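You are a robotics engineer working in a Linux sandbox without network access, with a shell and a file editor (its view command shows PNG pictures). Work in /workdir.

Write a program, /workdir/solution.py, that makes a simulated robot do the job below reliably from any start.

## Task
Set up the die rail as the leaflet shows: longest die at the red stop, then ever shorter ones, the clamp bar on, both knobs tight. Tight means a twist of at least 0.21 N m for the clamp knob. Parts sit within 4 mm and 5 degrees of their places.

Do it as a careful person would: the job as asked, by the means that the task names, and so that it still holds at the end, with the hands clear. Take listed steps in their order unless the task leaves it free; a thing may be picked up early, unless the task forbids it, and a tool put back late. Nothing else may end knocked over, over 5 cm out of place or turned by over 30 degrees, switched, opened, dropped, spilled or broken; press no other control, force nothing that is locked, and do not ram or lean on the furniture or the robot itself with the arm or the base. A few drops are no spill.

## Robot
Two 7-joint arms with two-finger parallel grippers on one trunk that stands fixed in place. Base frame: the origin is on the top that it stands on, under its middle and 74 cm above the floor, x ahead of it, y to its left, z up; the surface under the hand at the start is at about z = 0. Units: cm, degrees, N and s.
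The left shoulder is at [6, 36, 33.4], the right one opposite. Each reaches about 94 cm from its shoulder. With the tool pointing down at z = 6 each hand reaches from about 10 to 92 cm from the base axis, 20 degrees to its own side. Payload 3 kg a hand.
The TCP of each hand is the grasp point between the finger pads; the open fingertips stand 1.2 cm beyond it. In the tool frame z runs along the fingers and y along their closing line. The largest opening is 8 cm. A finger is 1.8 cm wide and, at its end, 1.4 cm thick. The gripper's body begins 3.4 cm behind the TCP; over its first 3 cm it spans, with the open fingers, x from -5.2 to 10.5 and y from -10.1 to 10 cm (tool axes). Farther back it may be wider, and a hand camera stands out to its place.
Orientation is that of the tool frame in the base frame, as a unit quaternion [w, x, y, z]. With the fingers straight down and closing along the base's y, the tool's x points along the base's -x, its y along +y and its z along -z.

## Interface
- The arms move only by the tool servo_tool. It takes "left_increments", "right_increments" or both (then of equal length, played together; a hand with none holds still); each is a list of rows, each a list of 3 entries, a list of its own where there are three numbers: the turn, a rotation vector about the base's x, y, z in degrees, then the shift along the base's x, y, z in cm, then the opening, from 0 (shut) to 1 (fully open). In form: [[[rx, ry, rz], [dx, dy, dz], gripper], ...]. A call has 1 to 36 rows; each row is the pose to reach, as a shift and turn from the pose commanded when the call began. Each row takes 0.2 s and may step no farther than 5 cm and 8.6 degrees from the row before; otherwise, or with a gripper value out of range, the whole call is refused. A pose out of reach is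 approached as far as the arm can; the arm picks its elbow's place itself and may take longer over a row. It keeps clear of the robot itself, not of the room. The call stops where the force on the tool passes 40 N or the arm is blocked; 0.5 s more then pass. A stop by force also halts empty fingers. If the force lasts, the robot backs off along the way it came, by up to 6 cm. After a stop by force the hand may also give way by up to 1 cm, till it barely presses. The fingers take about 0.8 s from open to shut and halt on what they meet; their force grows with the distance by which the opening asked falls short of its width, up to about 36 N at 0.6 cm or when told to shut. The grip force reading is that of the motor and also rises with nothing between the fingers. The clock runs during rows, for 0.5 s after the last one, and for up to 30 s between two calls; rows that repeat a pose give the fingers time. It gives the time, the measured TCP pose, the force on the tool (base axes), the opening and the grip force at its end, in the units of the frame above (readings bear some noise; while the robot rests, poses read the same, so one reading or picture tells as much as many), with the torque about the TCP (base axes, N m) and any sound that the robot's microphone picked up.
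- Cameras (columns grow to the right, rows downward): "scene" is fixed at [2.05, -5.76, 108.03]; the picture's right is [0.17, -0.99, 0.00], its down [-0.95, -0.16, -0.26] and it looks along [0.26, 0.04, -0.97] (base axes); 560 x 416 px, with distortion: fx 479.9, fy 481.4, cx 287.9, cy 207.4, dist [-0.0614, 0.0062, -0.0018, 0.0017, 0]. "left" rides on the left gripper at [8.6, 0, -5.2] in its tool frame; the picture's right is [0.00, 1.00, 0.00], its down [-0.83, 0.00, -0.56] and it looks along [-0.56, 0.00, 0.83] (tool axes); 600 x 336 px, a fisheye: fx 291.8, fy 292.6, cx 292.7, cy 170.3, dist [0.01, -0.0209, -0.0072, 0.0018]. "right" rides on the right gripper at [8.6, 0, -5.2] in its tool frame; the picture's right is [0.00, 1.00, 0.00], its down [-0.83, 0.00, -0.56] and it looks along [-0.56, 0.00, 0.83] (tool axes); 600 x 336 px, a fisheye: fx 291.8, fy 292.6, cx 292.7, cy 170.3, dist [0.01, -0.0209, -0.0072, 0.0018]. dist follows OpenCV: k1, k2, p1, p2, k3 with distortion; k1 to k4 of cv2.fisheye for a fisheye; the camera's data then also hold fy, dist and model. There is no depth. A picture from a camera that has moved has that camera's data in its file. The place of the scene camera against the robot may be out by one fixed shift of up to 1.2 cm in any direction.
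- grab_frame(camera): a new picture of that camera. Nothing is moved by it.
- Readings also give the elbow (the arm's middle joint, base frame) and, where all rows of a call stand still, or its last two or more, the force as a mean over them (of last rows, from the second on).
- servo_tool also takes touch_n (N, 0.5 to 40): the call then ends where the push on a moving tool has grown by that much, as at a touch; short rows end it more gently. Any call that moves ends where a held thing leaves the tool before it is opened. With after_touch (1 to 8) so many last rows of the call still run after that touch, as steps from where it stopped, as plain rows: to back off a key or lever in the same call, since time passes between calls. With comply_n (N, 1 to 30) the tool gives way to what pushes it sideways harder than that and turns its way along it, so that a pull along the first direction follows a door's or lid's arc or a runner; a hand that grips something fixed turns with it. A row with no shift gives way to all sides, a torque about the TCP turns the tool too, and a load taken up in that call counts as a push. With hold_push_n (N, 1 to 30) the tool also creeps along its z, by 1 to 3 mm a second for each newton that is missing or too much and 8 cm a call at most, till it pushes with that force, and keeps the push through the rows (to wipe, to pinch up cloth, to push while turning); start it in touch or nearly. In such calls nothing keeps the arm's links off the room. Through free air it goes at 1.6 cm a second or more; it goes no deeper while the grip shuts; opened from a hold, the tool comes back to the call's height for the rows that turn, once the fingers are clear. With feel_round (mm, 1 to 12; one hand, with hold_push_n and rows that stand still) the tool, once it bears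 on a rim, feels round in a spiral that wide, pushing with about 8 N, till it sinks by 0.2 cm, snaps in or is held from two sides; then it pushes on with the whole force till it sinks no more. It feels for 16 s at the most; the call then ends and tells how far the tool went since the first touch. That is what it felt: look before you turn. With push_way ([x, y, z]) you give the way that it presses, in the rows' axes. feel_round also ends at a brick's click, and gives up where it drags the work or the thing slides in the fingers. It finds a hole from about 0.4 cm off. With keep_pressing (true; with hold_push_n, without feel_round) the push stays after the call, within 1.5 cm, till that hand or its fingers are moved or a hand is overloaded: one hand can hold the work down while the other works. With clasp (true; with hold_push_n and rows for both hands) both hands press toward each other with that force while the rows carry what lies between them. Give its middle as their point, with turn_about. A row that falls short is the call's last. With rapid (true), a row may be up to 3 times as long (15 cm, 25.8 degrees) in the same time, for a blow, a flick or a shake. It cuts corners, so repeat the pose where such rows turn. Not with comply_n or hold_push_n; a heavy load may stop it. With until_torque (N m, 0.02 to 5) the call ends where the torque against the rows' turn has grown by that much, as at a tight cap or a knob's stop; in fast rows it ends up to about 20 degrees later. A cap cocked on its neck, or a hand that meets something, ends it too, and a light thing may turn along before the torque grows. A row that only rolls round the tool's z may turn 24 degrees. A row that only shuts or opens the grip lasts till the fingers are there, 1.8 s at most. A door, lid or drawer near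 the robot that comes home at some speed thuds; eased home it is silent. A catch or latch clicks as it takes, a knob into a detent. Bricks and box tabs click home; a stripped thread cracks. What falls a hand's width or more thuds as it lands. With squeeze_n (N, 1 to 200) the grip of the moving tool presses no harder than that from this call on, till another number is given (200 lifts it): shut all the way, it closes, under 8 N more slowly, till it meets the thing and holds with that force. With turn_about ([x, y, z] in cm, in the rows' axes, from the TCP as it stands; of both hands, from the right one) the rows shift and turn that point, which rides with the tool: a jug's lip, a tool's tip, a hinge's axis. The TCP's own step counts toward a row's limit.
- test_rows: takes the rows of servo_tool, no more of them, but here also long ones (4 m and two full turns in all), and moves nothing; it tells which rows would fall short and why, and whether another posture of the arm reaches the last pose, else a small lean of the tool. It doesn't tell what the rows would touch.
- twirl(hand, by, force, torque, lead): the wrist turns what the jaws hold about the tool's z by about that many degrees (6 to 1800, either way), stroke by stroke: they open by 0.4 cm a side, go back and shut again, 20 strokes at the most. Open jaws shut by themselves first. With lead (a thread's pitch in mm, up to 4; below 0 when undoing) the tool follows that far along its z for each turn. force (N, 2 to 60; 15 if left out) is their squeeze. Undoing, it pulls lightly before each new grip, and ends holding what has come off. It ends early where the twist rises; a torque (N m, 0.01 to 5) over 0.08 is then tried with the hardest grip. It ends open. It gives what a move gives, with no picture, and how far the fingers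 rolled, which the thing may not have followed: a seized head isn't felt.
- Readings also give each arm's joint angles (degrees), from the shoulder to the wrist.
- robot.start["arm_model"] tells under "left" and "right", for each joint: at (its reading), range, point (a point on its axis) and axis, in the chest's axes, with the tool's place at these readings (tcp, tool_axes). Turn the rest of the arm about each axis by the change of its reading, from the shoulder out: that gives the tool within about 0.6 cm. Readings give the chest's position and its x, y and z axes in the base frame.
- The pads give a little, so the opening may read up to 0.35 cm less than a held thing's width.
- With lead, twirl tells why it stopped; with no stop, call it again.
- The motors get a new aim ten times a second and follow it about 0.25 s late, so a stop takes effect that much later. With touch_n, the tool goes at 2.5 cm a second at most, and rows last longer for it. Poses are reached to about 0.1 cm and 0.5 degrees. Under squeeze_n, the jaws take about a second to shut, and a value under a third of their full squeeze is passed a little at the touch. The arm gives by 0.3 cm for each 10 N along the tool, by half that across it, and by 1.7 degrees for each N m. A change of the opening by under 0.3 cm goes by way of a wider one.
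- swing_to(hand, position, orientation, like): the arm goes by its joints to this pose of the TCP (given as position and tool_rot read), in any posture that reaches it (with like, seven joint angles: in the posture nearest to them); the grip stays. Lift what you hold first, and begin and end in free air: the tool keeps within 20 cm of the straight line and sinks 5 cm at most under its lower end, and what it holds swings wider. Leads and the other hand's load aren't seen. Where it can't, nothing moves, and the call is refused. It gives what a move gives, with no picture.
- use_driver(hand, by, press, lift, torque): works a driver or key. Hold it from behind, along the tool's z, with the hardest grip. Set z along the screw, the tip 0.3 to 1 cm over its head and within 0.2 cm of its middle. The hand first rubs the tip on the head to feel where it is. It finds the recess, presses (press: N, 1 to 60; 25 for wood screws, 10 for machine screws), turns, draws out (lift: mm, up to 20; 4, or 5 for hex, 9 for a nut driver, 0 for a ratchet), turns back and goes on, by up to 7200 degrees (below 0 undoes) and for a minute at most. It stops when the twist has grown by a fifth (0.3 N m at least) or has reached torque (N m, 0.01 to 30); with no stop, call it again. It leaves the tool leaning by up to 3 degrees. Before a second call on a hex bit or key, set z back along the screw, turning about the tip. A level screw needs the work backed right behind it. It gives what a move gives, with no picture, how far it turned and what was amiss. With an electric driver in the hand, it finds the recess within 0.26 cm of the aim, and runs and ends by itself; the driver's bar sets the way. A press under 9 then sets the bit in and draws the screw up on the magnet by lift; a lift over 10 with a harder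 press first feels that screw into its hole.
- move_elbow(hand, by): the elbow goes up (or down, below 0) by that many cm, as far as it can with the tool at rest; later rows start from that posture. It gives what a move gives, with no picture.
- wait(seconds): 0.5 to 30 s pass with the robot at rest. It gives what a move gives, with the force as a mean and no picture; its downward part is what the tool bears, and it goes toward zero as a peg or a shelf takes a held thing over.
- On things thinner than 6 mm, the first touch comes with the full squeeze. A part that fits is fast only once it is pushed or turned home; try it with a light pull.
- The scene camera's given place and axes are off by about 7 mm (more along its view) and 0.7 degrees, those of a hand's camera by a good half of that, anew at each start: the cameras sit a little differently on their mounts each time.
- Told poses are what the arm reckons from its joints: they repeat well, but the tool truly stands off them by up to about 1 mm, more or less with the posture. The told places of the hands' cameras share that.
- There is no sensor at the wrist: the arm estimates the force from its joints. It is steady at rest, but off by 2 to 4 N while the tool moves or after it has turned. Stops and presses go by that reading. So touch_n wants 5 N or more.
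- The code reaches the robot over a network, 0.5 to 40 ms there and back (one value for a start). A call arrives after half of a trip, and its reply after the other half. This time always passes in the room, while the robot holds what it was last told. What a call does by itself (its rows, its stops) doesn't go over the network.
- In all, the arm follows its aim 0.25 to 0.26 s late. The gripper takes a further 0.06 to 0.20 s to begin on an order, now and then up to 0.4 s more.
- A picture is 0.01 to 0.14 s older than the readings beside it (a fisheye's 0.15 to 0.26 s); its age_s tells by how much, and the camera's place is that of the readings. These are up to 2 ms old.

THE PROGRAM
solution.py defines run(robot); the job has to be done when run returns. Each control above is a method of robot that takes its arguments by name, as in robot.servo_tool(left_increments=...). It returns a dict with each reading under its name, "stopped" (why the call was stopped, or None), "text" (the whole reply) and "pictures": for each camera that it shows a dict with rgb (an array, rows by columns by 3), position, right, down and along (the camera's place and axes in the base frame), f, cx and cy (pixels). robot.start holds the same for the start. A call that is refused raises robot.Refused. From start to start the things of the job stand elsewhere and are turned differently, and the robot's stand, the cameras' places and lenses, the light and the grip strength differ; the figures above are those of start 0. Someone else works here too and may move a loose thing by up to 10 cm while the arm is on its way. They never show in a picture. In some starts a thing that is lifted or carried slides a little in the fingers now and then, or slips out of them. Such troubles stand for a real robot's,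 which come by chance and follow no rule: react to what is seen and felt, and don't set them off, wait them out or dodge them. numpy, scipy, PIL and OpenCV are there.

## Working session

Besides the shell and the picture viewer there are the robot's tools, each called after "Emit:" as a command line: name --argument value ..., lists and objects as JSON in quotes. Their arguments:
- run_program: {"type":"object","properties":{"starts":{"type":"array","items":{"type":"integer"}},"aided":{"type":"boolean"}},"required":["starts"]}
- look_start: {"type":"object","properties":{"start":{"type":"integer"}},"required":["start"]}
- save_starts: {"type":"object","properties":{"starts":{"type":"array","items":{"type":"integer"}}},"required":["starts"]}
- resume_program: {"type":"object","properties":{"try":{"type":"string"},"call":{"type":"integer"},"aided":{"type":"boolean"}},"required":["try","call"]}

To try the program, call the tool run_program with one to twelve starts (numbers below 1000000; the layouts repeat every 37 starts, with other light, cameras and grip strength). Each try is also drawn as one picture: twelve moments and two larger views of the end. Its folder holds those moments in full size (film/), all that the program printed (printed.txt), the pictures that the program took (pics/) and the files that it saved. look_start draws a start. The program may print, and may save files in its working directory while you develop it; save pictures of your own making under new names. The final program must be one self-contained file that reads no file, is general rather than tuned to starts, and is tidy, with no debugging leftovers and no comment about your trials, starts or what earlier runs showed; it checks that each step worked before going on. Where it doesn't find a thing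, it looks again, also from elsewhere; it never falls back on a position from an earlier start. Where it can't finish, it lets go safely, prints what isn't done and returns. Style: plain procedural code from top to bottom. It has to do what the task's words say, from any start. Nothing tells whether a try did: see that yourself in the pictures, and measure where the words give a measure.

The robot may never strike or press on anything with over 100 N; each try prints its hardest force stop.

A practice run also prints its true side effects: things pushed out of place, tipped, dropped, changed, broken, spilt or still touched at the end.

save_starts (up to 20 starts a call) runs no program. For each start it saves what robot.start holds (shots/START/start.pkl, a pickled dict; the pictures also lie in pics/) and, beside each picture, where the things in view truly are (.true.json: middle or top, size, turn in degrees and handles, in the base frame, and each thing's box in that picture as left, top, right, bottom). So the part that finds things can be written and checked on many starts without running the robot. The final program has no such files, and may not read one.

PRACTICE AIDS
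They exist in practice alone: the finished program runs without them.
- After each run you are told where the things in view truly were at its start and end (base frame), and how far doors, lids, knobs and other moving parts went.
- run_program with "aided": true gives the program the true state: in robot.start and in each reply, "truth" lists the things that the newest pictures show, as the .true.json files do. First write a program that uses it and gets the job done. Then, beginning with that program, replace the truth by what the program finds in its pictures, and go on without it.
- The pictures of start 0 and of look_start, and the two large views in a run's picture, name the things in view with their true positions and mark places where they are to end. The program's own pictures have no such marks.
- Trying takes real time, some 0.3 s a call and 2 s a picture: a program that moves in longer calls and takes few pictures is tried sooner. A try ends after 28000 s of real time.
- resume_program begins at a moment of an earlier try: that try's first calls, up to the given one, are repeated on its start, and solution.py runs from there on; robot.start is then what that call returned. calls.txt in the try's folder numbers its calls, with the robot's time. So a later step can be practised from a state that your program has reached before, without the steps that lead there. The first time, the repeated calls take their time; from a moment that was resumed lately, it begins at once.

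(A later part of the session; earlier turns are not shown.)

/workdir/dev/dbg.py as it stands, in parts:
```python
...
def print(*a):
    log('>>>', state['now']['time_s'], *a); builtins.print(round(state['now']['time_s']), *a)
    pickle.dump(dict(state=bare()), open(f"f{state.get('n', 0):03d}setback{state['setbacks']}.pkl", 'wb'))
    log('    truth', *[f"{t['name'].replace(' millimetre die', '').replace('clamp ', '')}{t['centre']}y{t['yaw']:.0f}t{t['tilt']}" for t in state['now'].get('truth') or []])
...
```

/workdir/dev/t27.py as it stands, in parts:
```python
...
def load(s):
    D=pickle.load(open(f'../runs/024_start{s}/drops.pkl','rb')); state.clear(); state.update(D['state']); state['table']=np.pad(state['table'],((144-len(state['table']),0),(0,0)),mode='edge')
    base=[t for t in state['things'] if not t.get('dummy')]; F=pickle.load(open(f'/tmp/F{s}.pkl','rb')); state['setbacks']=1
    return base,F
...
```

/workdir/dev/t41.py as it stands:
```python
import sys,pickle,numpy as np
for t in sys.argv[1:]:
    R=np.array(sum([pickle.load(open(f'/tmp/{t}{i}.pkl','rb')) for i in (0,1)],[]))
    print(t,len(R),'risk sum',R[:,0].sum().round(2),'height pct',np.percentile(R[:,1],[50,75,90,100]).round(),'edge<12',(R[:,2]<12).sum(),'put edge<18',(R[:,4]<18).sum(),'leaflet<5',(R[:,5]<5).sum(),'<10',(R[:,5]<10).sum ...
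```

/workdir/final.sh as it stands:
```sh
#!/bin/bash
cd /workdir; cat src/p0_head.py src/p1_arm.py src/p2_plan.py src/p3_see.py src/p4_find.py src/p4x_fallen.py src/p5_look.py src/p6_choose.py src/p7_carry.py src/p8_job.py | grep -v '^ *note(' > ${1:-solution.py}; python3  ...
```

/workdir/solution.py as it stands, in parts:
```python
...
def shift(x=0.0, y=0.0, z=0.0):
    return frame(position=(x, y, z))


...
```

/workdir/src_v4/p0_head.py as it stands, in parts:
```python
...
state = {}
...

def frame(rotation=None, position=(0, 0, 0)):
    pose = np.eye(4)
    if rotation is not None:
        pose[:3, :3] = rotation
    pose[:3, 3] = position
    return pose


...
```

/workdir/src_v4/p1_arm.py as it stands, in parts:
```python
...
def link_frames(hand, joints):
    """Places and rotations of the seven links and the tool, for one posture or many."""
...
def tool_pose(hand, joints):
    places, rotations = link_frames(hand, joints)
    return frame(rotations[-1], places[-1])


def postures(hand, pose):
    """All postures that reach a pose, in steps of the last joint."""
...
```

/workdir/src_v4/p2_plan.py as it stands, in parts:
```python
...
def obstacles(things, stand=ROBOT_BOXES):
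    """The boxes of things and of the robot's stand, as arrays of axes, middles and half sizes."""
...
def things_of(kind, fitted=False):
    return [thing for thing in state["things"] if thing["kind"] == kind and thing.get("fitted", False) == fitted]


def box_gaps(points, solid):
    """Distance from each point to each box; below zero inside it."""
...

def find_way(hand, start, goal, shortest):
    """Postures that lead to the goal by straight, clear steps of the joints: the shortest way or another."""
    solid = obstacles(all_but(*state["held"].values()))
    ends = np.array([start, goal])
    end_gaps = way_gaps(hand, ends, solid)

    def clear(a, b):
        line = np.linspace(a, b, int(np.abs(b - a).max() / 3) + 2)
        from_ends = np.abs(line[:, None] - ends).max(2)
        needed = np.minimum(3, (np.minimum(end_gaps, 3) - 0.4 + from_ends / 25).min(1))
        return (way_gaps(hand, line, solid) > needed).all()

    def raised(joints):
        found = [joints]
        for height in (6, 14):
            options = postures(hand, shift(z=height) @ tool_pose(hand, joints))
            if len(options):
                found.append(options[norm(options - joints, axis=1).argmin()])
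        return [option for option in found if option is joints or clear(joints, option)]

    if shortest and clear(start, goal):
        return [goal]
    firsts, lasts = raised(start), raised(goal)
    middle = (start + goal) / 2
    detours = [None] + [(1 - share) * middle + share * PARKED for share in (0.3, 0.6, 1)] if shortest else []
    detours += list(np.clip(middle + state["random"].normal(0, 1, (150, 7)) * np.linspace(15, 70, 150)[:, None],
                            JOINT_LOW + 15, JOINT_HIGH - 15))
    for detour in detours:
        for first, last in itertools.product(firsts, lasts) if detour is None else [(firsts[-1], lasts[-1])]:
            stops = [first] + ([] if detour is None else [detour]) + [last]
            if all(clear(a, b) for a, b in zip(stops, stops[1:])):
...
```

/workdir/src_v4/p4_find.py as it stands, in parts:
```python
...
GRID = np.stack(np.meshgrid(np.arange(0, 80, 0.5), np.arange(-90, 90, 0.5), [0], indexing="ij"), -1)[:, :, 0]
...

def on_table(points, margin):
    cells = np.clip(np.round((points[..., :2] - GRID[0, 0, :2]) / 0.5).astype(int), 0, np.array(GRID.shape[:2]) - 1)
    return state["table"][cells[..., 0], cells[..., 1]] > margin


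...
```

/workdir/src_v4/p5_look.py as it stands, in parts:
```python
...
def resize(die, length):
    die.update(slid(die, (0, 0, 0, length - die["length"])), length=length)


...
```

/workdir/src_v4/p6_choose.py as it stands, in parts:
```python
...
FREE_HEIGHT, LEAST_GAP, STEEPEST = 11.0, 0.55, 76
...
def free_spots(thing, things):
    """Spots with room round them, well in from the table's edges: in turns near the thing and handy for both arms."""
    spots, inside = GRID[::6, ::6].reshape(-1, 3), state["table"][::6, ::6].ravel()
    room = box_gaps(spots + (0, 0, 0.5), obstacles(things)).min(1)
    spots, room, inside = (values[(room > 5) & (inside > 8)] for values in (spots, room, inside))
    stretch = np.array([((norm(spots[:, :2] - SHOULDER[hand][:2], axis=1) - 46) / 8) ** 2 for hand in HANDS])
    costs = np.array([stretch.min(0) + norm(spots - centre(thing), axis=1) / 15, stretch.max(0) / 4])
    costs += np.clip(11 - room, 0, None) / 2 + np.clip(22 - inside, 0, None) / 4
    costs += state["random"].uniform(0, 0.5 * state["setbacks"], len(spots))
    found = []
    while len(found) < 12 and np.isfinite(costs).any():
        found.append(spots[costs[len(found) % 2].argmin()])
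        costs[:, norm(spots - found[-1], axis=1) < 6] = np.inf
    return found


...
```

```bash
cd /workdir && export OMP_NUM_THREADS=1 OPENBLAS_NUM_THREADS=1 && grep -n "on_table" src/*.py && python3 - <<'E'
import glob
def sub(p,a,b):
    s=open(p).read(); assert s.count(a)==1,(p,a); open(p,'w').write(s.replace(a,b))
f=[p for p in glob.glob('src/p*.py') if 'def on_table' in open(p).read()][0]
sub(f,'''def on_table(points, margin):
    cells = np.clip(np.round((points[..., :2] - GRID[0, 0, :2]) / 0.5).astype(int), 0, np.array(GRID.shape[:2]) - 1)
    return state["table"][cells[..., 0], cells[..., 1]] > margin
''','''def within_table(points):
    cells = np.clip(np.round((points[..., :2] - GRID[0, 0, :2]) / 0.5).astype(int), 0, np.array(GRID.shape[:2]) - 1)
    return state["table"][cells[..., 0], cells[..., 1]]


def on_table(points, margin):
    return within_table(points) > margin
''')
sub('src/p2_plan.py','''def find_way(hand, start, goal, shortest):
    """Postures that lead to the goal by straight, clear steps of the joints: the shortest way or another."""
''','''def drop_risk(points):
    """For each point: how easily a thing that falls from there could leave the table or get under the leaflet."""
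    scatter = 2 + 0.22 * points[:, 2]
    risk = np.exp(-within_table(points) / scatter)
    for leaflet in things_of("leaflet"):
        risk += 0.3 * np.exp(-box_gaps(points * (1, 1, 0), obstacles([leaflet], [])).min(1) / scatter)
    return risk


def carrying_ways(hand, start, goal):
    """Low ways for a hand that holds something, the one where a drop would do the least harm first."""
    first, last = tool_pose(hand, start)[:3, 3], tool_pose(hand, goal)[:3, 3]
    count = max(2, int(norm(last - first) / 25) + 1)
    ways = [[goal]]
    for offset in itertools.product((0, -7), [0], (0, 4, 8)):
        way = []
        for share in np.arange(1, count) / count:
            near = start + share * (goal - start)
            options = postures(hand, frame(tool_pose(hand, near)[:3, :3], first + share * (last - first) + offset))
            way += [option for option in options if norm(option - near) == norm(options - near, axis=1).min() < 60]
        ways.append(way + [goal])

    def cost(way):
        joints = np.concatenate([np.linspace(a, b, 8) for a, b in zip([start] + way, way)])
        return drop_risk(link_frames(hand, joints)[0][:, -1]).mean() + 0.003 * len(way)

    return sorted(ways, key=cost)


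def find_way(hand, start, goal, shortest):
    """Postures that lead to the goal by straight, clear steps of the joints: a short way or another."""
''')
sub('src/p2_plan.py','''    if shortest and clear(start, goal):
        return [goal]
''','''    for way in (carrying_ways(hand, start, goal) if state["held"][hand] else [[goal]]) if shortest else []:
        if all(clear(a, b) for a, b in zip([start] + way, way)):
            return way
''')
sub('src/p6_choose.py','''    costs += np.clip(11 - room, 0, None) / 2 + np.clip(22 - inside, 0, None) / 4
''','''    costs += np.clip(11 - room, 0, None) / 2 + np.clip(22 - inside, 0, None) / 4
    costs += 40 * drop_risk(spots + (0, 0, FREE_HEIGHT + 4))
''')
E
cd dev; (time (python3 t40.py "range(0,37,2)" /tmp/b0.pkl > /tmp/b0.txt & python3 t40.py "range(1,37,2)" /tmp/b1.pkl > /tmp/b1.txt; wait)) 2>&1 | grep real; cat /tmp/b0.txt /tmp/b1.txt | cut -c1-250; python3 t41.py a b
```

```text
src/p4_find.py:107:def on_table(points, margin):
src/p4_find.py:117:    free = view["open"] & on_table(ground, 1.2) & ~grown(silhouette(view, things), 1)
src/p6_choose.py:136:            if cloud_gap(outer, solid) > 2 and on_table(outer, 3).all():
src/p6_choose.py:215:        if not offset.any() or min(gaps) < min(gaps[0] - 0.2, 1.5) or not on_table(outer + offset, 3).all():
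real	5m12.950s
0 (34, -1) 24s 13 ['50 mm die@[19.0, -34.0]-> [57.0, -45.0] ', '25 mm die@[26.0, -22.0]-> [24.0, -9.0] ', '20 mm die@[21.0, 45.0]-> [51.0, 42.0] ', "slide ('bar', 'left', array([3., 5., 0.]"]
2 (34, -1) 27s 12 ['50 mm die@[43.0, -26.0]-> [40.0, -5.0] ', '50 mm die@[42.0, -6.0]-> [51.0, 30.0] ', "slide ('bar', 'left', array([-3., -5.,  "]
4 (34, 0) 14s 12 ['70 mm die@[18.0, 24.0]-> [24.0, 0.0] ', '15 mm die@[21.0, -30.0]-> [51.0, -39.0] ']
6 (34, 4) 12s 12 ['20 mm die@[53.0, 45.0]-> [57.0, 48.0] ', '15 mm die@[22.0, -29.0]-> [51.0, -36.0] ']
8 (29, 4) 19s 8 ['NOWAY', "slide ('bar', 'right', array([3., 5., 0."]
10 (34, 1) 10s 11 ['30 mm die@[16.0, -45.0]-> [54.0, -42.0] ']
12 (34, 0) 10s 11 ['70 mm die@[23.0, 32.0]-> [45.0, 12.0] ']
14 (34, 9) 16s 12 ['30 mm die@[25.0, -34.0]-> [51.0, -30.0] ', '20 mm die@[35.0, 64.0]-> [51.0, 51.0] ']
16 (34, 2) 17s 10 ["slide ('bar', 'left', array([3., 0., 0.]"]
18 (34, -1) 17s 10 ["slide ('bar', 'right', array([-3.,  0., "]
20 (34, -2) 16s 13 ['15 mm die@[22.0, -25.0]-> [45.0, 3.0] ', '30 mm die@[22.0, -36.0]-> [51.0, -36.0] ', '30 mm die@[51.0, -39.0]-> [51.0, -39.0] ']
22 (29, -3) 25s 13 ['30 mm die@[22.0, -27.0]-> [25.0, -32.0] ', '30 mm die@[27.0, -33.0]-> [51.0, -45.0] ', '20 mm die@[43.0, 52.0]-> [57.0, 42.0] ', "slide ('bar', 'left', array([ 0., -5.,  "]
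24 (34, -4) 11s 11 ['30 mm die@[22.0, -46.0]-> [57.0, -48.0] ']
26 (34, -21) 15s 12 ['50 mm die@[17.0, -47.0]-> [48.0, -51.0] ', '15 mm die@[43.0, -63.0]-> [33.0, 9.0] ']
28 (34, 0) 11s 11 ['15 mm die@[24.0, -34.0]-> [48.0, -36.0] ']
30 (34, 11) 11s 10 []
32 (34, 1) 16s 15 ['40 mm die@[20.0, 24.0]-> [54.0, 42.0] ', '30 mm die@[40.0, -52.0]-> [51.0, -36.0] ', '30 mm die@[54.0, -36.0]-> [54.0, -36.0] ', '20 mm die@[19.0, 30.0]-> [54.0, 39.0] ', '20 mm die@[54.0, 42.0]-> [54.0, 42.0] ']
34 (34, -1) 30s 13 ['70 mm die@[20.0, 24.0]-> [51.0, 36.0] ', '20 mm die@[30.0, 51.0]-> [51.0, 39.0] ', "slide ('bar', 'left', array([ 3., -5.,  ", 'knob@[43.0, -6.0]-> [21.0, 0.0] ']
36 (34, -6) 11s 12 ['50 mm die@[17.0, -40.0]-> [45.0, -48.0] ', '15 mm die@[52.0, -34.0]-> [51.0, -45.0] ']
1 (34, 0) 11s 11 ['20 mm die@[21.0, 38.0]-> [45.0, -6.0] ']
3 (34, 2) 18s 10 ["slide ('bar', 'left', array([-5., -5.,  "]
5 (34, -21) 21s 11 ['15 mm die@[19.0, -53.0]-> [33.0, 9.0] ', "slide ('bar', 'left', array([-3.,  0.,  "]
7 (34, 2) 11s 10 []
9 (34, 5) 20s 11 ['70 mm die@[25.0, 34.0]-> [24.0, -30.0] ', "slide ('bar', 'right', array([-3.,  0., "]
11 (34, 0) 15s 11 ['30 mm die@[18.0, -50.0]-> [54.0, -42.0] ']
13 (34, 10) 14s 12 ['70 mm die@[33.0, 44.0]-> [51.0, 51.0] ', '70 mm die@[54.0, 51.0]-> [54.0, 51.0] ']
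15 (34, -4) 26s 13 ['25 mm die@[25.0, -26.0]-> [24.0, 0.0] ', '50 mm die@[24.0, -33.0]-> [21.0, 21.0] ', '20 mm die@[29.0, 47.0]-> [48.0, 39.0] ', "slide ('bar', 'left', array([3., 0., 0.]"]
17 (34, 4) 9s 11 ['70 mm die@[40.0, 35.0]-> [51.0, 45.0] ', '40 mm die@[46.0, 18.0]-> [51.0, 45.0] ']
19 (34, -19) 15s 12 ['25 mm die@[49.0, -38.0]-> [48.0, -57.0] ', '15 mm die@[20.0, -44.0]-> [48.0, 12.0] ']
21 (34, 1) 9s 10 []
23 (34, 0) 23s 12 ['40 mm die@[51.0, 30.0]-> [54.0, 39.0] ', '20 mm die@[19.0, 38.0]-> [27.0, 30.0] ', "slide ('bar', 'right', array([-5.,  5., "]
25 (34, -5) 9s 11 ['20 mm die@[24.0, 31.0]-> [51.0, 36.0] ']
27 (34, -1) 8s 11 ['20 mm die@[23.0, 36.0]-> [48.0, 42.0] ']
29 (34, -19) 23s 12 ['15 mm die@[22.0, -62.0]-> [27.0, 12.0] ', 'knob@[44.0, -39.0]-> [24.0, 9.0] ']
31 (34, 0) 22s 12 ['70 mm die@[22.0, 31.0]-> [21.0, 3.0] ', '20 mm die@[19.0, 43.0]-> [51.0, 39.0] ', "slide ('bar', 'right', array([5., 0., 0."]
33 (34, 0) 28s 15 ['70 mm die@[25.0, 38.0]-> [51.0, 36.0] ', '25 mm die@[26.0, -24.0]-> [33.0, 30.0] ', '50 mm die@[17.0, -23.0]-> [48.0, 33.0] ', '50 mm die@[51.0, 33.0]-> [51.0, 33.0] ', '25 mm die@[36.0, 30.0]-> [48.0, 33.0] ', "slide ('bar', 'rig
35 (34, 20) 14s 10 ["slide ('bar', 'right', array([-3.,  0., "]
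a 427 risk sum 11.89 height pct [15. 17. 24. 62.] edge<12 6 put edge<18 1 leaflet<5 47 <10 133 hops 1.96 dt 0.02 0.4
b 426 risk sum 6.59 height pct [15. 16. 19. 62.] edge<12 5 put edge<18 0 leaflet<5 15 <10 75 hops 2.23 dt 0.04 0.7
```

```bash
cd /workdir && export OMP_NUM_THREADS=1 OPENBLAS_NUM_THREADS=1 && python3 - <<'E'
def sub(p,a,b):
    s=open(p).read(); assert s.count(a)==1,(p,a); open(p,'w').write(s.replace(a,b))
p='src/p2_plan.py'
sub(p,'''    count = max(2, int(norm(last - first) / 25) + 1)
''','''    count = int(norm(last - first) / 22) + 1
''')
sub(p,'''            options = postures(hand, frame(tool_pose(hand, near)[:3, :3], first + share * (last - first) + offset))
            way += [option for option in options if norm(option - near) == norm(options - near, axis=1).min() < 60]
''','''            pose = frame(tool_pose(hand, near)[:3, :3], first + share * (last - first) + offset)
            way += [joints for joints in nearest_posture(hand, pose, near) if norm(joints - near) < 60]
''')
sub(p,'''def drop_risk(points):''','''def nearest_posture(hand, pose, joints):
    """The posture for a pose that is nearest to some joint angles, as a list of one or none."""
    options = postures(hand, pose)
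    return list(options[np.argsort(norm(options - joints, axis=1))[:1]])


def drop_risk(points):''')
sub(p,'''        found = [joints]
        for height in (6, 14):
            options = postures(hand, shift(z=height) @ tool_pose(hand, joints))
            if len(options):
                found.append(options[norm(options - joints, axis=1).argmin()])
        return [option for option in found if option is joints or clear(joints, option)]
''','''        poses = [shift(z=height) @ tool_pose(hand, joints) for height in (6, 14)]
        return [joints] + [option for pose in poses for option in nearest_posture(hand, pose, joints)
                           if clear(joints, option)]
''')
sub(p,'''    for way in (carrying_ways(hand, start, goal) if state["held"][hand] else [[goal]]) if shortest else []:
        if all(clear(a, b) for a, b in zip([start] + way, way)):
            return way
''','''    if shortest:
        for way in carrying_ways(hand, start, goal) if state["held"][hand] else [[goal]]:
            if all(clear(a, b) for a, b in zip([start] + way, way)):
                return way
''')
E
sed -n '/^def nearest_posture/,/^# -----/p' src/p2_plan.py; ./final.sh; awk 'length>120' solution.py | wc -l; cp solution.py final_v5.py; sed -n '/^def free_spots/,/^def plan_to_table/p' solution.py
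cd dev; (time (python3 t40.py "range(0,37,4)" /tmp/c0.pkl > /tmp/c0.txt & python3 t40.py "range(1,37,4)" /tmp/c1.pkl > /tmp/c1.txt; wait)) 2>&1 | grep real; grep -E "FAIL|NOWAY|Error" /tmp/c0.txt /tmp/c1.txt | cut -c1-250; python3 t41.py c
```

```text
def nearest_posture(hand, pose, joints):
    """The posture for a pose that is nearest to some joint angles, as a list of one or none."""
    options = postures(hand, pose)
    return list(options[np.argsort(norm(options - joints, axis=1))[:1]])


def drop_risk(points):
    """For each point: how easily a thing that falls from there could leave the table or get under the leaflet."""
    scatter = 2 + 0.22 * points[:, 2]
    risk = np.exp(-within_table(points) / scatter)
    for leaflet in things_of("leaflet"):
        risk += 0.3 * np.exp(-box_gaps(points * (1, 1, 0), obstacles([leaflet], [])).min(1) / scatter)
    return risk


def carrying_ways(hand, start, goal):
    """Low ways for a hand that holds something, the one where a drop would do the least harm first."""
    first, last = tool_pose(hand, start)[:3, 3], tool_pose(hand, goal)[:3, 3]
    count = int(norm(last - first) / 22) + 1
    ways = [[goal]]
    for offset in itertools.product((0, -7), [0], (0, 4, 8)):
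        way = []
        for share in np.arange(1, count) / count:
            near = start + share * (goal - start)
            pose = frame(tool_pose(hand, near)[:3, :3], first + share * (last - first) + offset)
            way += [joints for joints in nearest_posture(hand, pose, near) if norm(joints - near) < 60]
        ways.append(way + [goal])

    def cost(way):
        joints = np.concatenate([np.linspace(a, b, 8) for a, b in zip([start] + way, way)])
        return drop_risk(link_frames(hand, joints)[0][:, -1]).mean() + 0.003 * len(way)

    return sorted(ways, key=cost)


def find_way(hand, start, goal, shortest):
    """Postures that lead to the goal by straight, clear steps of the joints: a short way or another."""
    solid = obstacles(all_but(*state["held"].values()))
    ends = np.array([start, goal])
    end_gaps = way_gaps(hand, ends, solid)

    def clear(a, b):
        line = np.linspace(a, b, int(np.abs(b - a).max() / 3) + 2)
        from_ends = np.abs(line[:, None] - ends).max(2)
        needed = np.minimum(3, (np.minimum(end_gaps, 3) - 0.4 + from_ends / 25).min(1))
        return (way_gaps(hand, line, solid) > needed).all()

    def raised(joints):
        poses = [shift(z=height) @ tool_pose(hand, joints) for height in (6, 14)]
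        return [joints] + [option for pose in poses for option in nearest_posture(hand, pose, joints)
                           if clear(joints, option)]

    if shortest:
        for way in carrying_ways(hand, start, goal) if state["held"][hand] else [[goal]]:
            if all(clear(a, b) for a, b in zip([start] + way, way)):
                return way
    firsts, lasts = raised(start), raised(goal)
    middle = (start + goal) / 2
    detours = [None] + [(1 - share) * middle + share * PARKED for share in (0.3, 0.6, 1)] if shortest else []
    detours += list(np.clip(middle + state["random"].normal(0, 1, (150, 7)) * np.linspace(15, 70, 150)[:, None],
                            JOINT_LOW + 15, JOINT_HIGH - 15))
    for detour in detours:
        for first, last in itertools.product(firsts, lasts) if detour is None else [(firsts[-1], lasts[-1])]:
            stops = [first] + ([] if detour is None else [detour]) + [last]
            if all(clear(a, b) for a, b in zip(stops, stops[1:])):
                way = stops + [goal]
                return [b for a, b in zip([start] + way, way) if np.abs(b - a).max() > 0.5]
    return []


# ---------------------------------------------------------------- moving
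unused top ['run']
2171 lines
0
def free_spots(thing, things):
    """Spots with room round them, well in from the table's edges: in turns near the thing and handy for both arms."""
    spots, inside = GRID[::6, ::6].reshape(-1, 3), state["table"][::6, ::6].ravel()
    room = box_gaps(spots + (0, 0, 0.5), obstacles(things)).min(1)
    spots, room, inside = (values[(room > 5) & (inside > 8)] for values in (spots, room, inside))
    stretch = np.array([((norm(spots[:, :2] - SHOULDER[hand][:2], axis=1) - 46) / 8) ** 2 for hand in HANDS])
    costs = np.array([stretch.min(0) + norm(spots - centre(thing), axis=1) / 15, stretch.max(0) / 4])
    costs += np.clip(11 - room, 0, None) / 2 + np.clip(22 - inside, 0, None) / 4
    costs += 40 * drop_risk(spots + (0, 0, FREE_HEIGHT + 4))
    costs += state["random"].uniform(0, 0.5 * state["setbacks"], len(spots))
    found = []
    while len(found) < 12 and np.isfinite(costs).any():
        found.append(spots[costs[len(found) % 2].argmin()])
        costs[:, norm(spots - found[-1], axis=1) < 6] = np.inf
    return found


def plan_to_table(thing, things, useful, rest, picks=None):
real	2m9.687s
/tmp/c0.txt:8 (29, 4) 19s 8 ['NOWAY', "slide ('bar', 'right', array([3., 5., 0."]
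c 220 risk sum 3.36 height pct [16. 16. 18. 62.] edge<12 2 put edge<18 0 leaflet<5 8 <10 36 hops 2.1 dt 0.03 0.3
```

```bash
cd /workdir && ./final.sh && cmp solution.py final_v5.py && echo "solution.py is final_v5" && python3 -m py_compile solution.py && grep -nE "note\(|pickle|open\(|truth" solution.py | head; ls runs | tail -8; for s in 305019 232478 58338 193837 78555 851008; do echo $s layout $((s%37)) $(ls -d runs/*start$s 2>/dev/null); done
```

```text
unused top ['run']
2171 lines
solution.py is final_v5
040_start588207
041_start440507
042_start236564
042_start302409
042_start3418
042_start515146
042_start555022
042_start740002
305019 layout 28
232478 layout 7
58338 layout 26
193837 layout 31
78555 layout 4
851008 layout 8
```

Emit:
run_program --starts '[851008,305019,232478,58338,193837]'

```text
start 851008: the program ran to its end; ended at 1581 s after 700 calls; force stops 0; side effects: none; picture: runs/043_start851008/film.png
truly, at the start (base frame, cm): seventy millimetre die middle [30.0, 39.5, 3.6], turned -90.0 degrees; fifty millimetre die middle [40.2, -25.0, 3.6], turned -78.0 degrees; forty millimetre die middle [38.1, 31.1, 2.6], turned 127.0 degrees; thirty millimetre die middle [20.9, -48.4, 2.6], turned -65.0 degrees; twenty five millimetre die middle [30.7, -18.4, 2.6], turned 138.0 degrees; twenty millimetre die middle [10.2, 48.5, 2.6], turned 128.0 degrees; fifteen millimetre die middle [20.1, -23.9, 2.6], turned 44.0 degrees; clamp bar middle [11.6, 2.4, 0.5], turned 98.0 degrees; clamp knob middle [39.7, 18.0, 1.2], turned -146.0 degrees; clamp knob middle [35.3, -11.1, 1.2], turned -156.0 degrees; die leaflet middle [61.4, 13.4, 13.3], turned -87.0 degrees; die holder middle [30.0, 38.5, 1.1], turned -90.0 degrees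; die holder middle [40.8, -27.5, 1.1], turned -78.0 degrees
truly, at the end (base frame, cm): seventy millimetre die middle [30.0, 39.5, 3.6], turned -90.0 degrees; fifty millimetre die middle [40.2, -25.0, 3.6], turned -78.0 degrees; forty millimetre die middle [38.1, 31.1, 2.6], turned 127.0 degrees; thirty millimetre die middle [20.9, -48.4, 2.6], turned -65.0 degrees; twenty five millimetre die middle [30.7, -18.4, 2.6], turned 138.0 degrees; fifteen millimetre die middle [20.1, -23.9, 2.6], turned 44.0 degrees; clamp bar middle [11.6, 2.4, 0.5], turned 98.0 degrees; clamp knob middle [39.7, 18.0, 1.2], turned -146.0 degrees; clamp knob middle [35.3, -11.1, 1.2], turned -156.0 degrees
Trying again: the 20 mm die is not to be seen.
Trying again: the 20 mm die is not to be seen.
Not done: the 70 mm die, the 50 mm die, the 40 mm die, the 30 mm die, the 25 mm die, the 20 mm die, the 15 mm die, the clamp bar, a tight knob, a tight knob.

start 305019: the program ran to its end; ended at 1049 s after 474 calls; force stops 0; side effects: none; picture: runs/043_start305019/film.png
truly, at the start (base frame, cm): seventy millimetre die middle [20.8, 25.1, 2.6], turned -75.0 degrees; fifty millimetre die middle [34.6, -30.6, 3.6], turned -92.0 degrees; forty millimetre die middle [41.0, 18.5, 2.6], turned -84.0 degrees; thirty millimetre die middle [39.5, -48.1, 2.6], turned 19.0 degrees; twenty five millimetre die middle [50.8, -25.9, 2.6], turned 175.0 degrees; twenty millimetre die middle [42.1, 32.4, 2.6], turned 168.0 degrees; fifteen millimetre die middle [23.8, -34.0, 2.6], turned 112.0 degrees; clamp bar middle [17.6, -5.3, 0.5], turned 104.0 degrees; clamp knob middle [44.0, 6.0, 1.2], turned -81.0 degrees; clamp knob middle [45.5, -21.8, 1.2], turned -114.0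 degrees; die leaflet middle [61.7, 9.3, 13.3], turned -86.0 degrees; die holder middle [34.5, -33.1, 1.1], turned -92.0 degrees; die holder middle [35.0, 33.5, 1.1], turned -90.0 degrees
truly, at the end (base frame, cm): seventy millimetre die middle [34.0, 9.1, 4.4], turned 90.0 degrees; fifty millimetre die middle [34.0, 3.1, 4.4], turned -90.0 degrees; forty millimetre die middle [34.0, -1.4, 4.4], turned -90.0 degrees; thirty millimetre die middle [34.0, -4.9, 4.4], turned 90.0 degrees; twenty five millimetre die middle [34.0, -7.6, 4.4], turned 90.0 degrees; twenty millimetre die middle [34.0, -9.9, 4.4], turned 90.0 degrees; fifteen millimetre die middle [34.0, -11.7, 4.4], turned -90.0 degrees; clamp bar middle [31.6, 0.0, 4.3], turned 90.0 degrees; clamp knob middle [31.6, 16.5, 6.0], turned -14.0 degrees; clamp knob middle [31.6, -16.5, 6.0], turned 15.0 degrees
The die rail is set up.

start 232478: the program ran to its end; ended at 1144 s after 553 calls; force stops 0; side effects: none; picture: runs/043_start232478/film.png
truly, at the start (base frame, cm): seventy millimetre die middle [26.1, 36.4, 2.6], turned -82.0 degrees; fifty millimetre die middle [15.3, -18.7, 2.6], turned -1.0 degrees; forty millimetre die middle [47.8, 31.7, 2.6], turned 71.0 degrees; thirty millimetre die middle [22.9, -49.9, 2.6], turned 103.0 degrees; twenty five millimetre die middle [19.8, -13.2, 2.6], turned 133.0 degrees; twenty millimetre die middle [41.9, 44.4, 2.6], turned -58.0 degrees; fifteen millimetre die middle [29.7, -39.3, 2.6], turned -75.0 degrees; clamp bar middle [19.5, 9.5, 0.5], turned 87.0 degrees; clamp knob middle [46.4, 5.2, 1.2], turned 19.0 degrees; clamp knob middle [43.1, -4.2, 1.2], turned -4.0 degrees; die leaflet middle [63.8, 2.0, 13.3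], turned -96.0 degrees; die holder middle [35.0, 33.5, 1.1], turned -90.0 degrees
truly, at the end (base frame, cm): seventy millimetre die middle [34.0, 9.1, 4.4], turned 90.0 degrees; fifty millimetre die middle [34.0, 3.1, 4.4], turned -90.0 degrees; forty millimetre die middle [34.0, -1.4, 4.4], turned -90.0 degrees; thirty millimetre die middle [34.0, -4.9, 4.4], turned 90.0 degrees; twenty five millimetre die middle [34.0, -7.6, 4.4], turned 90.0 degrees; twenty millimetre die middle [34.0, -9.9, 4.4], turned -90.0 degrees; fifteen millimetre die middle [34.0, -11.7, 4.4], turned -90.0 degrees; clamp bar middle [31.5, 0.0, 4.3], turned 90.0 degrees; clamp knob middle [31.6, 16.5, 6.0], turned 161.0 degrees; clamp knob middle [31.6, -16.5, 6.0], turned 161.0 degrees
Trying again: the 25 mm die does not go into the slot.
The die rail is set up.

start 58338: the program ran to its end; ended at 1095 s after 493 calls; force stops 0; side effects: none; picture: runs/043_start58338/film.png
truly, at the start (base frame, cm): seventy millimetre die middle [14.4, 12.0, 2.6], turned -1.0 degrees; fifty millimetre die middle [16.9, -47.1, 2.6], turned 171.0 degrees; forty millimetre die middle [23.6, -1.0, 2.6], turned 176.0 degrees; thirty millimetre die middle [29.8, -69.3, 2.6], turned 84.0 degrees; twenty five millimetre die middle [25.2, -48.8, 2.6], turned -24.0 degrees; twenty millimetre die middle [25.0, 24.4, 2.6], turned -138.0 degrees; fifteen millimetre die middle [43.3, -63.1, 2.6], turned -46.0 degrees; clamp bar middle [21.0, -25.6, 0.5], turned -97.0 degrees; clamp knob middle [41.8, -16.6, 1.2], turned -97.0 degrees; clamp knob middle [40.2, -23.4, 1.2], turned -118.0 degrees; die leaflet middle [65.6, -16.1, 13.3], turned -91.0 degrees; die holder middle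 [35.0, -53.5, 1.1], turned -90.0 degrees
truly, at the end (base frame, cm): seventy millimetre die middle [34.0, -10.9, 4.4], turned 90.0 degrees; fifty millimetre die middle [34.0, -16.9, 4.4], turned -90.0 degrees; forty millimetre die middle [34.0, -21.4, 4.4], turned -90.0 degrees; thirty millimetre die middle [34.0, -24.9, 4.4], turned -90.0 degrees; twenty five millimetre die middle [34.0, -27.6, 4.4], turned 90.0 degrees; twenty millimetre die middle [34.0, -29.9, 4.4], turned -90.0 degrees; fifteen millimetre die middle [34.0, -31.6, 4.4], turned 90.0 degrees; clamp bar middle [31.5, -20.0, 4.3], turned -90.0 degrees; clamp knob middle [31.6, -3.5, 6.0], turned 45.0 degrees; clamp knob middle [31.6, -36.5, 6.0], turned -159.0 degrees
The die rail is set up.

start 193837: the program ran to its end; ended at 2077 s after 1030 calls; force stops 0; side effects: none; picture: runs/043_start193837/film.png
truly, at the start (base frame, cm): seventy millimetre die middle [21.5, 30.6, 2.6], turned -98.0 degrees; fifty millimetre die middle [21.3, -25.5, 2.6], turned 13.0 degrees; forty millimetre die middle [41.2, 28.7, 2.6], turned -8.0 degrees; thirty millimetre die middle [27.1, -42.3, 2.6], turned -109.0 degrees; twenty five millimetre die middle [24.9, -6.6, 2.6], turned 24.0 degrees; twenty millimetre die middle [19.2, 43.4, 2.6], turned 109.0 degrees; fifteen millimetre die middle [28.7, -26.4, 2.6], turned -15.0 degrees; clamp bar middle [12.3, 1.8, 0.5], turned -99.0 degrees; clamp knob middle [46.3, 12.8, 1.2], turned 53.0 degrees; clamp knob middle [41.5, 2.4, 1.2], turned 62.0 degrees; die leaflet middle [65.1, -5.9, 13.3], turned -86.0 degrees; die holder middle [35.0, 33.5, 1.1], turned -90.0 degrees; die holder middle [35.0, -33.5, 1.1], turned -90.0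 degrees
truly, at the end (base frame, cm): seventy millimetre die middle [34.0, 9.1, 4.4], turned -90.0 degrees; fifty millimetre die middle [34.0, 3.1, 4.4], turned -90.0 degrees; forty millimetre die middle [34.0, -1.4, 4.4], turned -90.0 degrees; thirty millimetre die middle [34.0, -4.9, 4.4], turned 90.0 degrees; twenty five millimetre die middle [34.0, -7.6, 4.4], turned -90.0 degrees; twenty millimetre die middle [34.0, -9.9, 4.4], turned 90.0 degrees; fifteen millimetre die middle [34.0, -11.7, 4.4], turned 90.0 degrees; clamp bar middle [31.6, 0.0, 4.3], turned -90.0 degrees; clamp knob middle [31.6, 16.5, 6.0], turned 78.0 degrees; clamp knob middle [31.6, -16.5, 6.0], turned -129.0 degrees
Trying again: the 50 mm die has slipped.
Trying again: the fingers had no room to take the 50 mm die.
Trying again: the fingers had no room to take the 15 mm die.
Trying again: the 15 mm die has slipped.
Trying again: the knob is not tight yet.
The die rail is set up.
```

```bash
cd /workdir && cat src/p4x_fallen.py && sed -n '1,/^def take_stock/p' src/p5_look.py
```

```text
# ---------------------------------------------------------------- finding a part that has fallen

def evidence(thing, view, known):
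    """Per pixel: how much better a missing die or knob explains it than what is known."""
    image = die_evidence(view, known)
    clear = view["open"] & ~grown(silhouette(view, [other for other in known if other["kind"] in ("die", "knob")]), 1)
    bar = silhouette(view, [other for other in known if other["kind"] == "bar"])
    image = np.where(grown(bar, -2) & clear, 0.7 - 1.4 * view["yellow"], image)
    if thing["kind"] == "die":
        return image
    dark = np.maximum(np.clip((0.8 - view["light"]) / 0.25, 0, 1), view["red"])
    tops = pieces([((-3.1, -12, RAIL_TOP), (-0.8, 12, RAIL_TOP)), ((0.8, -12, RAIL_TOP), (2.1, 12, RAIL_TOP))])
    on_rail = outline(view, carry(state["rail"]["pose"], tops)) & clear & ~bar
    return np.where(on_rail, 2 * dark - 1, np.where(image > 0, image * (1.3 * dark - 0.3), image))


def posed(thing, values):
    """A thing from the place of its middle, the way it leans, how far, and its turn about its own axis."""
    pose = shift(*values[:3]) @ turn("z", values[3]) @ turn("y", values[4]) @ turn("z", values[5])
    return {**thing, "pose": pose @ shift(*-centre({**thing, "pose": np.eye(4)}))}


def middle_of(views, images, spot):
    """The middle of what the images show above a spot."""
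    cells = spot + lattice(np.arange(-4, 4.1, 0.5), np.arange(-4, 4.1, 0.5), np.arange(0.5, 10, 0.5))
    shown = sum(np.nan_to_num(sample(view, cv2.blur(image, (9, 9)), cells)) for view, image in zip(views, images))
    return cells[shown >= shown.max() - 0.2 * abs(shown.max())].mean(0)


def fallen_knob(knob, views, spot, known):
    """A knob that lies in any way about a spot, from its dark outline and its red cap, and how sure that is."""
    def cap_gain(knob):
        cap = carry(knob["pose"], np.array(ring(KNOB_CAP, KNOB_HEIGHT, 12))[:, 0])
        facing = [view for view in views if (camera_pose(view)[:3, 3] - cap[0]) @ knob["pose"][:3, 2] > 0]
        return gains(facing, [view["open"] * (2 * view["red"] - 1) for view in facing], cap[None, None])[0]

    images = [evidence(knob, view, known) for view in views]
    middle = middle_of(views, images, spot)
    rests = [(0, 0), (0, 180)] + list(itertools.product(range(0, 360, 15), (60, 90)))
    fits = [climb(views, images, lambda values: posed(knob, (*values, *rest, 0)), [middle], (0.6, 0.6, 0.6))
            for rest in rests]
    found, _ = max(fits, key=lambda fit: fit[1] + 2 * cap_gain(fit[0]))
    note("knobs", centre(found).round(1), round(found["pose"][2, 2], 2), round(filled(views, images, found), 2))
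    return found, filled(views, images, found) / 0.18


def fallen_die(die, views, spot, known):
    """A die that lies in any way about a spot, from its outline and its edges, and how sure that is."""
    images = [evidence(die, view, known) for view in views]
    middle = middle_of(views, images, spot)
    fits = []
    for _ in range(12):
        starts = [(*middle, *angles) for angles in state["random"].uniform(0, 360, (60, 3))]
        fits.append(climb(views, images, lambda values: posed(die, values), starts, [0.6] * 3 + [18] * 3, rounds=22))
    roughs = [fit for fit, _ in sorted(fits, key=lambda fit: -fit[1])[:8]]
    others = around(roughs[0], known)
    hosts = [host for host in others
             if host["kind"] in ("rail", "holder") and box_gaps(spot, obstacles([host], [])).min() < 3]
    steps = np.arange(-4.4, 4.41, 0.2)
    for floor in [0] + [boxes(host)[0, 1, 2] for host in hosts]:
        trials = [resting_die(rest, (*spot[:2], yaw, die["length"]), floor)
                  for rest in RESTS["die"] for yaw in range(0, 180 if rest == "foot" else 360, 6)]
        roughs += best_offsets(views, trials, lattice(steps, steps, [0]), [])[:5]
    for host in hosts:
        slotted = slotted_die(host, (carry(inv(host["pose"]), spot)[1], die["length"]))
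        roughs += best_offsets(views, [slotted], steps[:, None] * host["pose"][:3, 1], others)
    fits = [fit_edges(views, rough, tumbled, [0.3] * 3 + [5] * 3, (5, 4, 3, 2, 2), others)[0] for rough in roughs]
    solid = obstacles(others, [])
    fits = [(fit, agreement(views, fit, others) / 0.44) for fit in fits
            if lowest(fit) > -0.4 and cloud_gap(carry(fit["pose"], box_surface(boxes(fit), 1)), solid) > -0.4]
    note("dies", name(die), spot.round(1), sorted([round(merit * 0.44, 2) for _, merit in fits])[::-1][:8])
    return max(fits + [(die, 0)], key=lambda fit: fit[1])


# ---------------------------------------------------------------- looking

SURVEY = ((20, 0, 12), (42, 17, -10), (52, 30, 20), (22, 34, 10), (42, 51, -10), (50, 62, 20), (22, 64, 10))


def viewpoint(point, distance, yaw, lean):
    """The tool's pose when its camera looks at a point; at a lean of -34 the fingers point straight down."""
    return shift(*point) @ turn("z", yaw) @ turn("y", lean) @ shift(z=distance) @ DOWN @ inv(CAMERA)


def views_from(hands, poses):
    """A picture from the handiest of some poses, in a list that is empty if none can be reached."""
    solid = obstacles(state["things"])
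    options = [(*best_posture(hand, [pose], solid), hand) for pose in poses for hand in hands
               if hand_gap(pose, state["grip"][hand], solid) > 3.5]
    for posture, _, hand in sorted(options, key=lambda option: option[1])[:3]:
        if posture is not None:
            try:
                park(OTHER[hand])
                swing(hand, posture)
            except Setback:
                continue
            return [take_view(hand)]
    return []


def survey():
    """Pictures of the whole table; after a setback they are taken from other places."""
    views = []
    for hand, side in (("left", 1), ("right", -1)):
        for x, y, lean in SURVEY:
            dx, dy = state["random"].uniform(-5, 5, 2) * min(state["setbacks"], 1)
            views += views_from([hand], [shift(x + dx, y * side + dy, 42) @ turn("y", -lean) @ DOWN @ inv(CAMERA)])
    if len(views) < 8:
        raise Setback("the arms can't get to look over the table")
    return views


def measure_rail(views):
    """Find the rail and calibrate both cameras on it; returns the added pictures."""
    rail = find_rail(views)
    if rail is None:
        raise Setback("the rail is not to be seen")
    rail, mounts, _ = calibrate(views, rail, np.zeros((2, 6)))
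    state["things"] = [rail] + find_leaflet(views, [rail])
    close = []
    for hand, side in (("right", -1), ("left", 1)):
        point = carry(rail["pose"], (-1, 12 * side, RAIL_TOP))
        for yaw, lean, distance in ((90, -34, 19), (0, 0, 21), (-90, -34, 19)):
            close += views_from([hand], [viewpoint(point, distance + min(state["setbacks"], 5), yaw, lean)])
    if len(close) < 4:
        raise Setback("the arms can't get to look at the rail")
    mounts[:, 0] -= [off_centre([view for view in views + close if view["hand"] == hand]) for hand in HANDS]
    # A picture may lock on to the wrong one of two parallel edges, so the fit sets out from several places.
    starts = mounts + state["random"].normal(0, 1, (8, 2, 6)) * (0.1, 0.3, 0.3, 0, 0, 0)
    fits = [calibrate(close + views, rail, start) for start in [mounts, *starts]]
    rail, mounts, errors = min(fits, key=lambda fit: sum(fit[2][:len(close)]))
    note("calibrate", np.round(errors[:len(close)], 2))
    if max(errors[:len(close)]) > 0.8 + 0.1 * state["setbacks"]:
        raise Setback("the pictures of the rail do not agree")
    state.update(rail=rail, mount=dict(zip(HANDS, mounts)))
    state["things"][0] = rail
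    return close


def still_there(die, views):
    """Whether a loose die is where it was last known; its place is corrected."""
    near, others = nearest_views(views, centre(die), 5), around(die, state["things"])
    die.update(fit_edges(near, die, slid, (0.3, 0.3, 3), (3, 2, 2), others)[0])
    note("there", die, die, agreement(near, die, others), near[:1])
    return agreement(near, die, others) > 0.25


def resize(die, length):
    die.update(slid(die, (0, 0, 0, length - die["length"])), length=length)


def missing_parts():
    """The dies and knobs whose place is not known."""
    lengths = [thing.get("length") for thing in state["things"]]
    knobs = len(things_of("knob") + things_of("knob", True))
    return ([{"kind": "die", "length": length} for length in DIE_LENGTHS if length not in lengths]
            + [{"kind": "knob"} for _ in range(2 - knobs)])


def look_for_missing(views):
    """Look closely for missing parts: where the pictures hint at them, then along the rail and the holders."""
    missing = missing_parts()
    spots = likely_spots(views, [evidence(missing[0], view, state["things"]) for view in views], 0.8, len(missing) + 2)
    spots += [carry(state["rail"]["pose"], (-1, along, 0)) for along in (0, 8, -8, 16, -16)]
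    spots += [carry(holder["pose"], (0, along, 0)) for holder in things_of("holder") for along in (0, 8, -8)]
    note("spots", np.round(spots)[:, :2].tolist())
    while spots and missing_parts():
        close = []
        for yaw in range(0, 360, 90):
            close += views_from(HANDS, [viewpoint(spots[0] + (0, 0, 2), 25, yaw + off, lean)
                                        for off in (0, 25, -25) for lean in (-45, -30)])
        while close and missing_parts():
            options = [(fallen_die if thing["kind"] == "die" else fallen_knob)(thing, close, spots[0], state["things"])
                       for thing in missing_parts()]
            sure = [option for option in options if option[1] > 1]
            if not sure:
                break
            state["things"].append(max(sure, key=lambda option: (option[0]["kind"] == "die", option[1]))[0])
        spots.pop(0)


def take_stock():
```

```bash
cd /workdir && export OMP_NUM_THREADS=1 OPENBLAS_NUM_THREADS=1 && ls dev; cat runs/043_start851008/pics/$(ls runs/043_start851008/pics | grep json | sed -n 10p); echo; cat > dev/spot.py <<'E'
import sys,glob,json,cv2,numpy as np
d=sys.argv[1]; P=np.array([10.2,48.5,2.6]); tiles=[]
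for f in sorted(glob.glob(d+'/pics/*.json')):
    c=json.load(open(f)); R=np.array([c['right'],c['down'],c['along']]); q=R@(P-c['position'])
    if q[2]<=0: continue
    if 'scene' in f: u,v=c['f']*q[0]/q[2]+c['cx'],c['f']*q[1]/q[2]+c['cy']
    else:
        r=np.hypot(q[0],q[1]); th=np.arctan2(r,q[2]); u,v=c['f']*th*q[0]/r+c['cx'],c['f']*th*q[1]/r+c['cy']
    im=cv2.imread(f[:-5]+'.png')
    if 5<u<im.shape[1]-5 and 5<v<im.shape[0]-5:
        t=cv2.resize(cv2.getRectSubPix(im,(80,80),(u,v)),(160,160),interpolation=cv2.INTER_CUBIC)
        cv2.putText(t,f.split('/')[-1][:-5]+f' {np.linalg.norm(q):.0f}',(2,12),0,0.42,(0,255,255),1); tiles.append(t)
print(len(tiles)); tiles=tiles[:40]; tiles+=[np.zeros_like(tiles[0])]*(-len(tiles)%8)
cv2.imwrite(sys.argv[2],np.vstack([np.hstack(tiles[i:i+8]) for i in range(0,len(tiles),8)]))
E
python3 dev/spot.py runs/043_start851008 /tmp/spot851.png; sed -n '/^def unexplained/,/^def find_bar/p' src/p4_find.py | head -60; sed -n '/^def find_dies/,$p' src/p4_find.py
```

```text
a.txt
al.py
b.txt
b1.py
b2.py
b3.py
common.py
dbg.py
drops.py
e3.py
e4.py
e5.py
e6.py
e7.py
e8.py
e9.py
ed.py
ed.sh
g.pkl
g2.pkl
grid.png
kin.py
lib0.py
lib1.py
lint.py
meas.py
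meas2.py
meas3.py
mont.py
par.sh
probe_stop.py
res.py
s0.png
s1.png
seq.py
t1.py
t10.py
t11.py
t12.py
t13.py
t14.py
t15.py
t16.py
t17.py
t18.py
t19.py
t2.py
t20.py
t21.py
t22.py
t23.py
t24.py
t25.py
t26.py
t27.py
t28.py
t29.py
t3.py
t30.py
t31.py
t32.py
t33.py
t34.py
t35.py
t36.py
t37.py
t38.py
t39.py
t4.py
t40.py
t41.py
t5.py
t6.py
t7.py
t8.py
t9.py
tab.py
v.png
vis0.py
w.png
{"position": [21.93, 63.98, 42.18], "right": [0.0026, 1.0, 0.0031], "down": [0.9838, -0.003, 0.1793], "along": [0.1793, 0.0026, -0.9838], "f": 291.8, "cx": 292.7, "cy": 170.3, "fy": 292.6, "dist": [0.01, -0.0209, -0.0072, 0.0018], "model": "fisheye", "age_s": 0.185}
65
def unexplained(view, things):
    """The pixels whose rays end on the table and meet none of the things."""
    rays, _ = pixel_rays(view)
    eye = camera_pose(view)[:3, 3]
    ground = eye[:2] - rays[..., :2] * eye[2] / np.minimum(rays[..., 2:], -1e-3)
    free = view["open"] & on_table(ground, 1.2) & ~grown(silhouette(view, things), 1)
    for thing in things:
        if thing["kind"] == "leaflet":
            prop = pieces([((x, -22, 0), (21, 22, z)) for x, z in ((0.5, 0.8), (4, 7), (11, 26))], 9)
            prop = carry(thing["pose"] @ turn("y", -LEAFLET_LEAN), prop)
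            free &= ~outline(view, prop) & ~grown(silhouette(view, [thing]), 5)
    return free


def find_rail(views):
    images = [np.where(view["open"], 2 * view["solid"] * (1 - view["yellow"]) - 1, 0) for view in views]
    red, _ = votes(views, [view["red"] for view in views], STOP_TOP - 0.2)
    best = (None, 0)
    for spot in peaks(cv2.blur(red, (3, 3)), 0.25, 3, 5):
        starts = [(*(spot[:2] - spin(2, angle)[:2, :2] @ (0.7, 13.5)), angle) for angle in range(-40, 41, 8)]
        found = climb(views, images, lambda values: standing("rail", values), starts, (0.5, 0.7, 3), rounds=8)
        stop = carry(found[0]["pose"], (0.7, 13.5, 0))
        if found[1] > best[1] and norm(stop - spot) < 2 and filled(views, images, found[0]) > 0.6:
            best = found
    return best[0]


def find_leaflet(views, known):
    def build(values):
        leaflet = standing("leaflet", values)
        return {**leaflet, "pose": leaflet["pose"] @ turn("y", LEAFLET_LEAN)}

    images = [np.where(view["open"] & ~silhouette(view, known),
                       np.where(view["light"] > 1.1, view["solid"], 0.3 * view["solid"]) * 2 - 1, 0) for view in views]
    starts = [(x, y, 0) for x in range(44, 66, 5) for y in range(-45, 46, 9)]
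    leaflet, _ = climb(views, images, build, starts, (2, 3, 6), rounds=16)
    return [leaflet] if filled(views, images, leaflet) > 0.2 else []


def find_bar(views, known):
def find_dies(views, known, most):
    """Dies on the table and in slots, the plainest first; their lengths are as measured."""
    dies, searched = [], {}
    while len(dies) < most:
        for view in views:
            view["evidence"] = die_evidence(view, known + dies)
        for spot in likely_spots(views, [view["evidence"] for view in views], 1.2, most + 3 - len(dies)):
            if not any(norm(spot - old) < 2 for old in searched):
                searched[tuple(spot)] = die_at(nearest_views(views, spot + (0, 0, 3), 7), spot, known + dies)
        options = [found for found in searched.values() if found]
        if not options:
            break
        dies.append(max(options, key=lambda found: found[1])[0])
        searched = {spot: found for spot, found in searched.items() if norm(spot - centre(dies[-1])) > 9}
    for die in dies:
        others = around(die, known + dies)
        die.update(fit_die_edges(nearest_views(views, centre(die), 6), die, others, (3, 2, 2, 2)))
    return dies


def around(thing, things):
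    """The others that stand near enough to hide some of a thing."""
    return [other for other in things
            if other is not thing and box_gaps(centre(thing), obstacles([other], [])).min() < 12]


def fit_die_edges(views, die, others, searches=(3, 2, 2)):
    return fit_edges(views, die, slid, (0.3, 0.3, 0.3 if "slot" in die else 10, 0.3), searches, others)[0]


def die_at(views, spot, known):
    """The die that best explains the pictures about a spot, and how well; None if there is none."""
    if len(views) < 2:
        return None
    weights = [min(norm(camera_pose(view)[:3, 3] - spot) / 40, 1) ** 2 for view in views]
    images = [view["evidence"] * weight for view, weight in zip(views, weights)]
    options = []
    for rest, sizes in itertools.product(RESTS["die"], ((1.6, 2.2, 3), (4, 5.5, 7))):
        starts = [(*(spot[:2] + spin(2, angle)[:2, :2] @ off), angle, length)
                  for length in sizes for off in ((0, 0), (0, 1), (0, -1), (length / 4, 0), (-length / 4, 0))
                  for angle in range(0, 180 if rest == "foot" else 360, 30)]
        options.append(climb(views, images, lambda values: resting_die(rest, values), starts, (0.7, 0.7, 14, 0.6)))
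    solid = obstacles(known)
    options = [(die, gain) for die, gain in options
               if cloud_gap(carry(die["pose"], box_surface(boxes(die), 1)), solid) > -0.4]
    for host in [thing for thing in known if thing["kind"] in ("holder", "rail")]:
        across, along, _ = carry(inv(host["pose"]), spot)
        if abs(across) < 3 and abs(along) < 14:
            starts = [(along + off, length) for off in range(-3, 4) for length in DIE_LENGTHS]
            options.append(climb(views, images, lambda values: slotted_die(host, values), starts, (0.5, 0.5), 2))
    least = max([150] + [0.6 * gain for _, gain in options])
    best = (0, None)
    for rough in [die for die, gain in options if gain > least]:
        others = around(rough, known)
        turns = range(0, 180, 20) if upright(rough) and rough["length"] < 4.5 else (0, 12, -12, 180)
        for angle in [0] if "slot" in rough else turns:
            die = fit_die_edges(views[:5], slid(rough, (0, 0, angle)), others)
            edged = agreement(views[:5], die, others)
            gain = gains(views, images, carry(die["pose"], box_corners(die))[None])[0]
            if edged > 0.25 and gain > least:
                best = max(best, (edged ** 2 * np.sqrt(gain), die), key=lambda option: option[0])
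    return best[::-1] if best[1] else None
```

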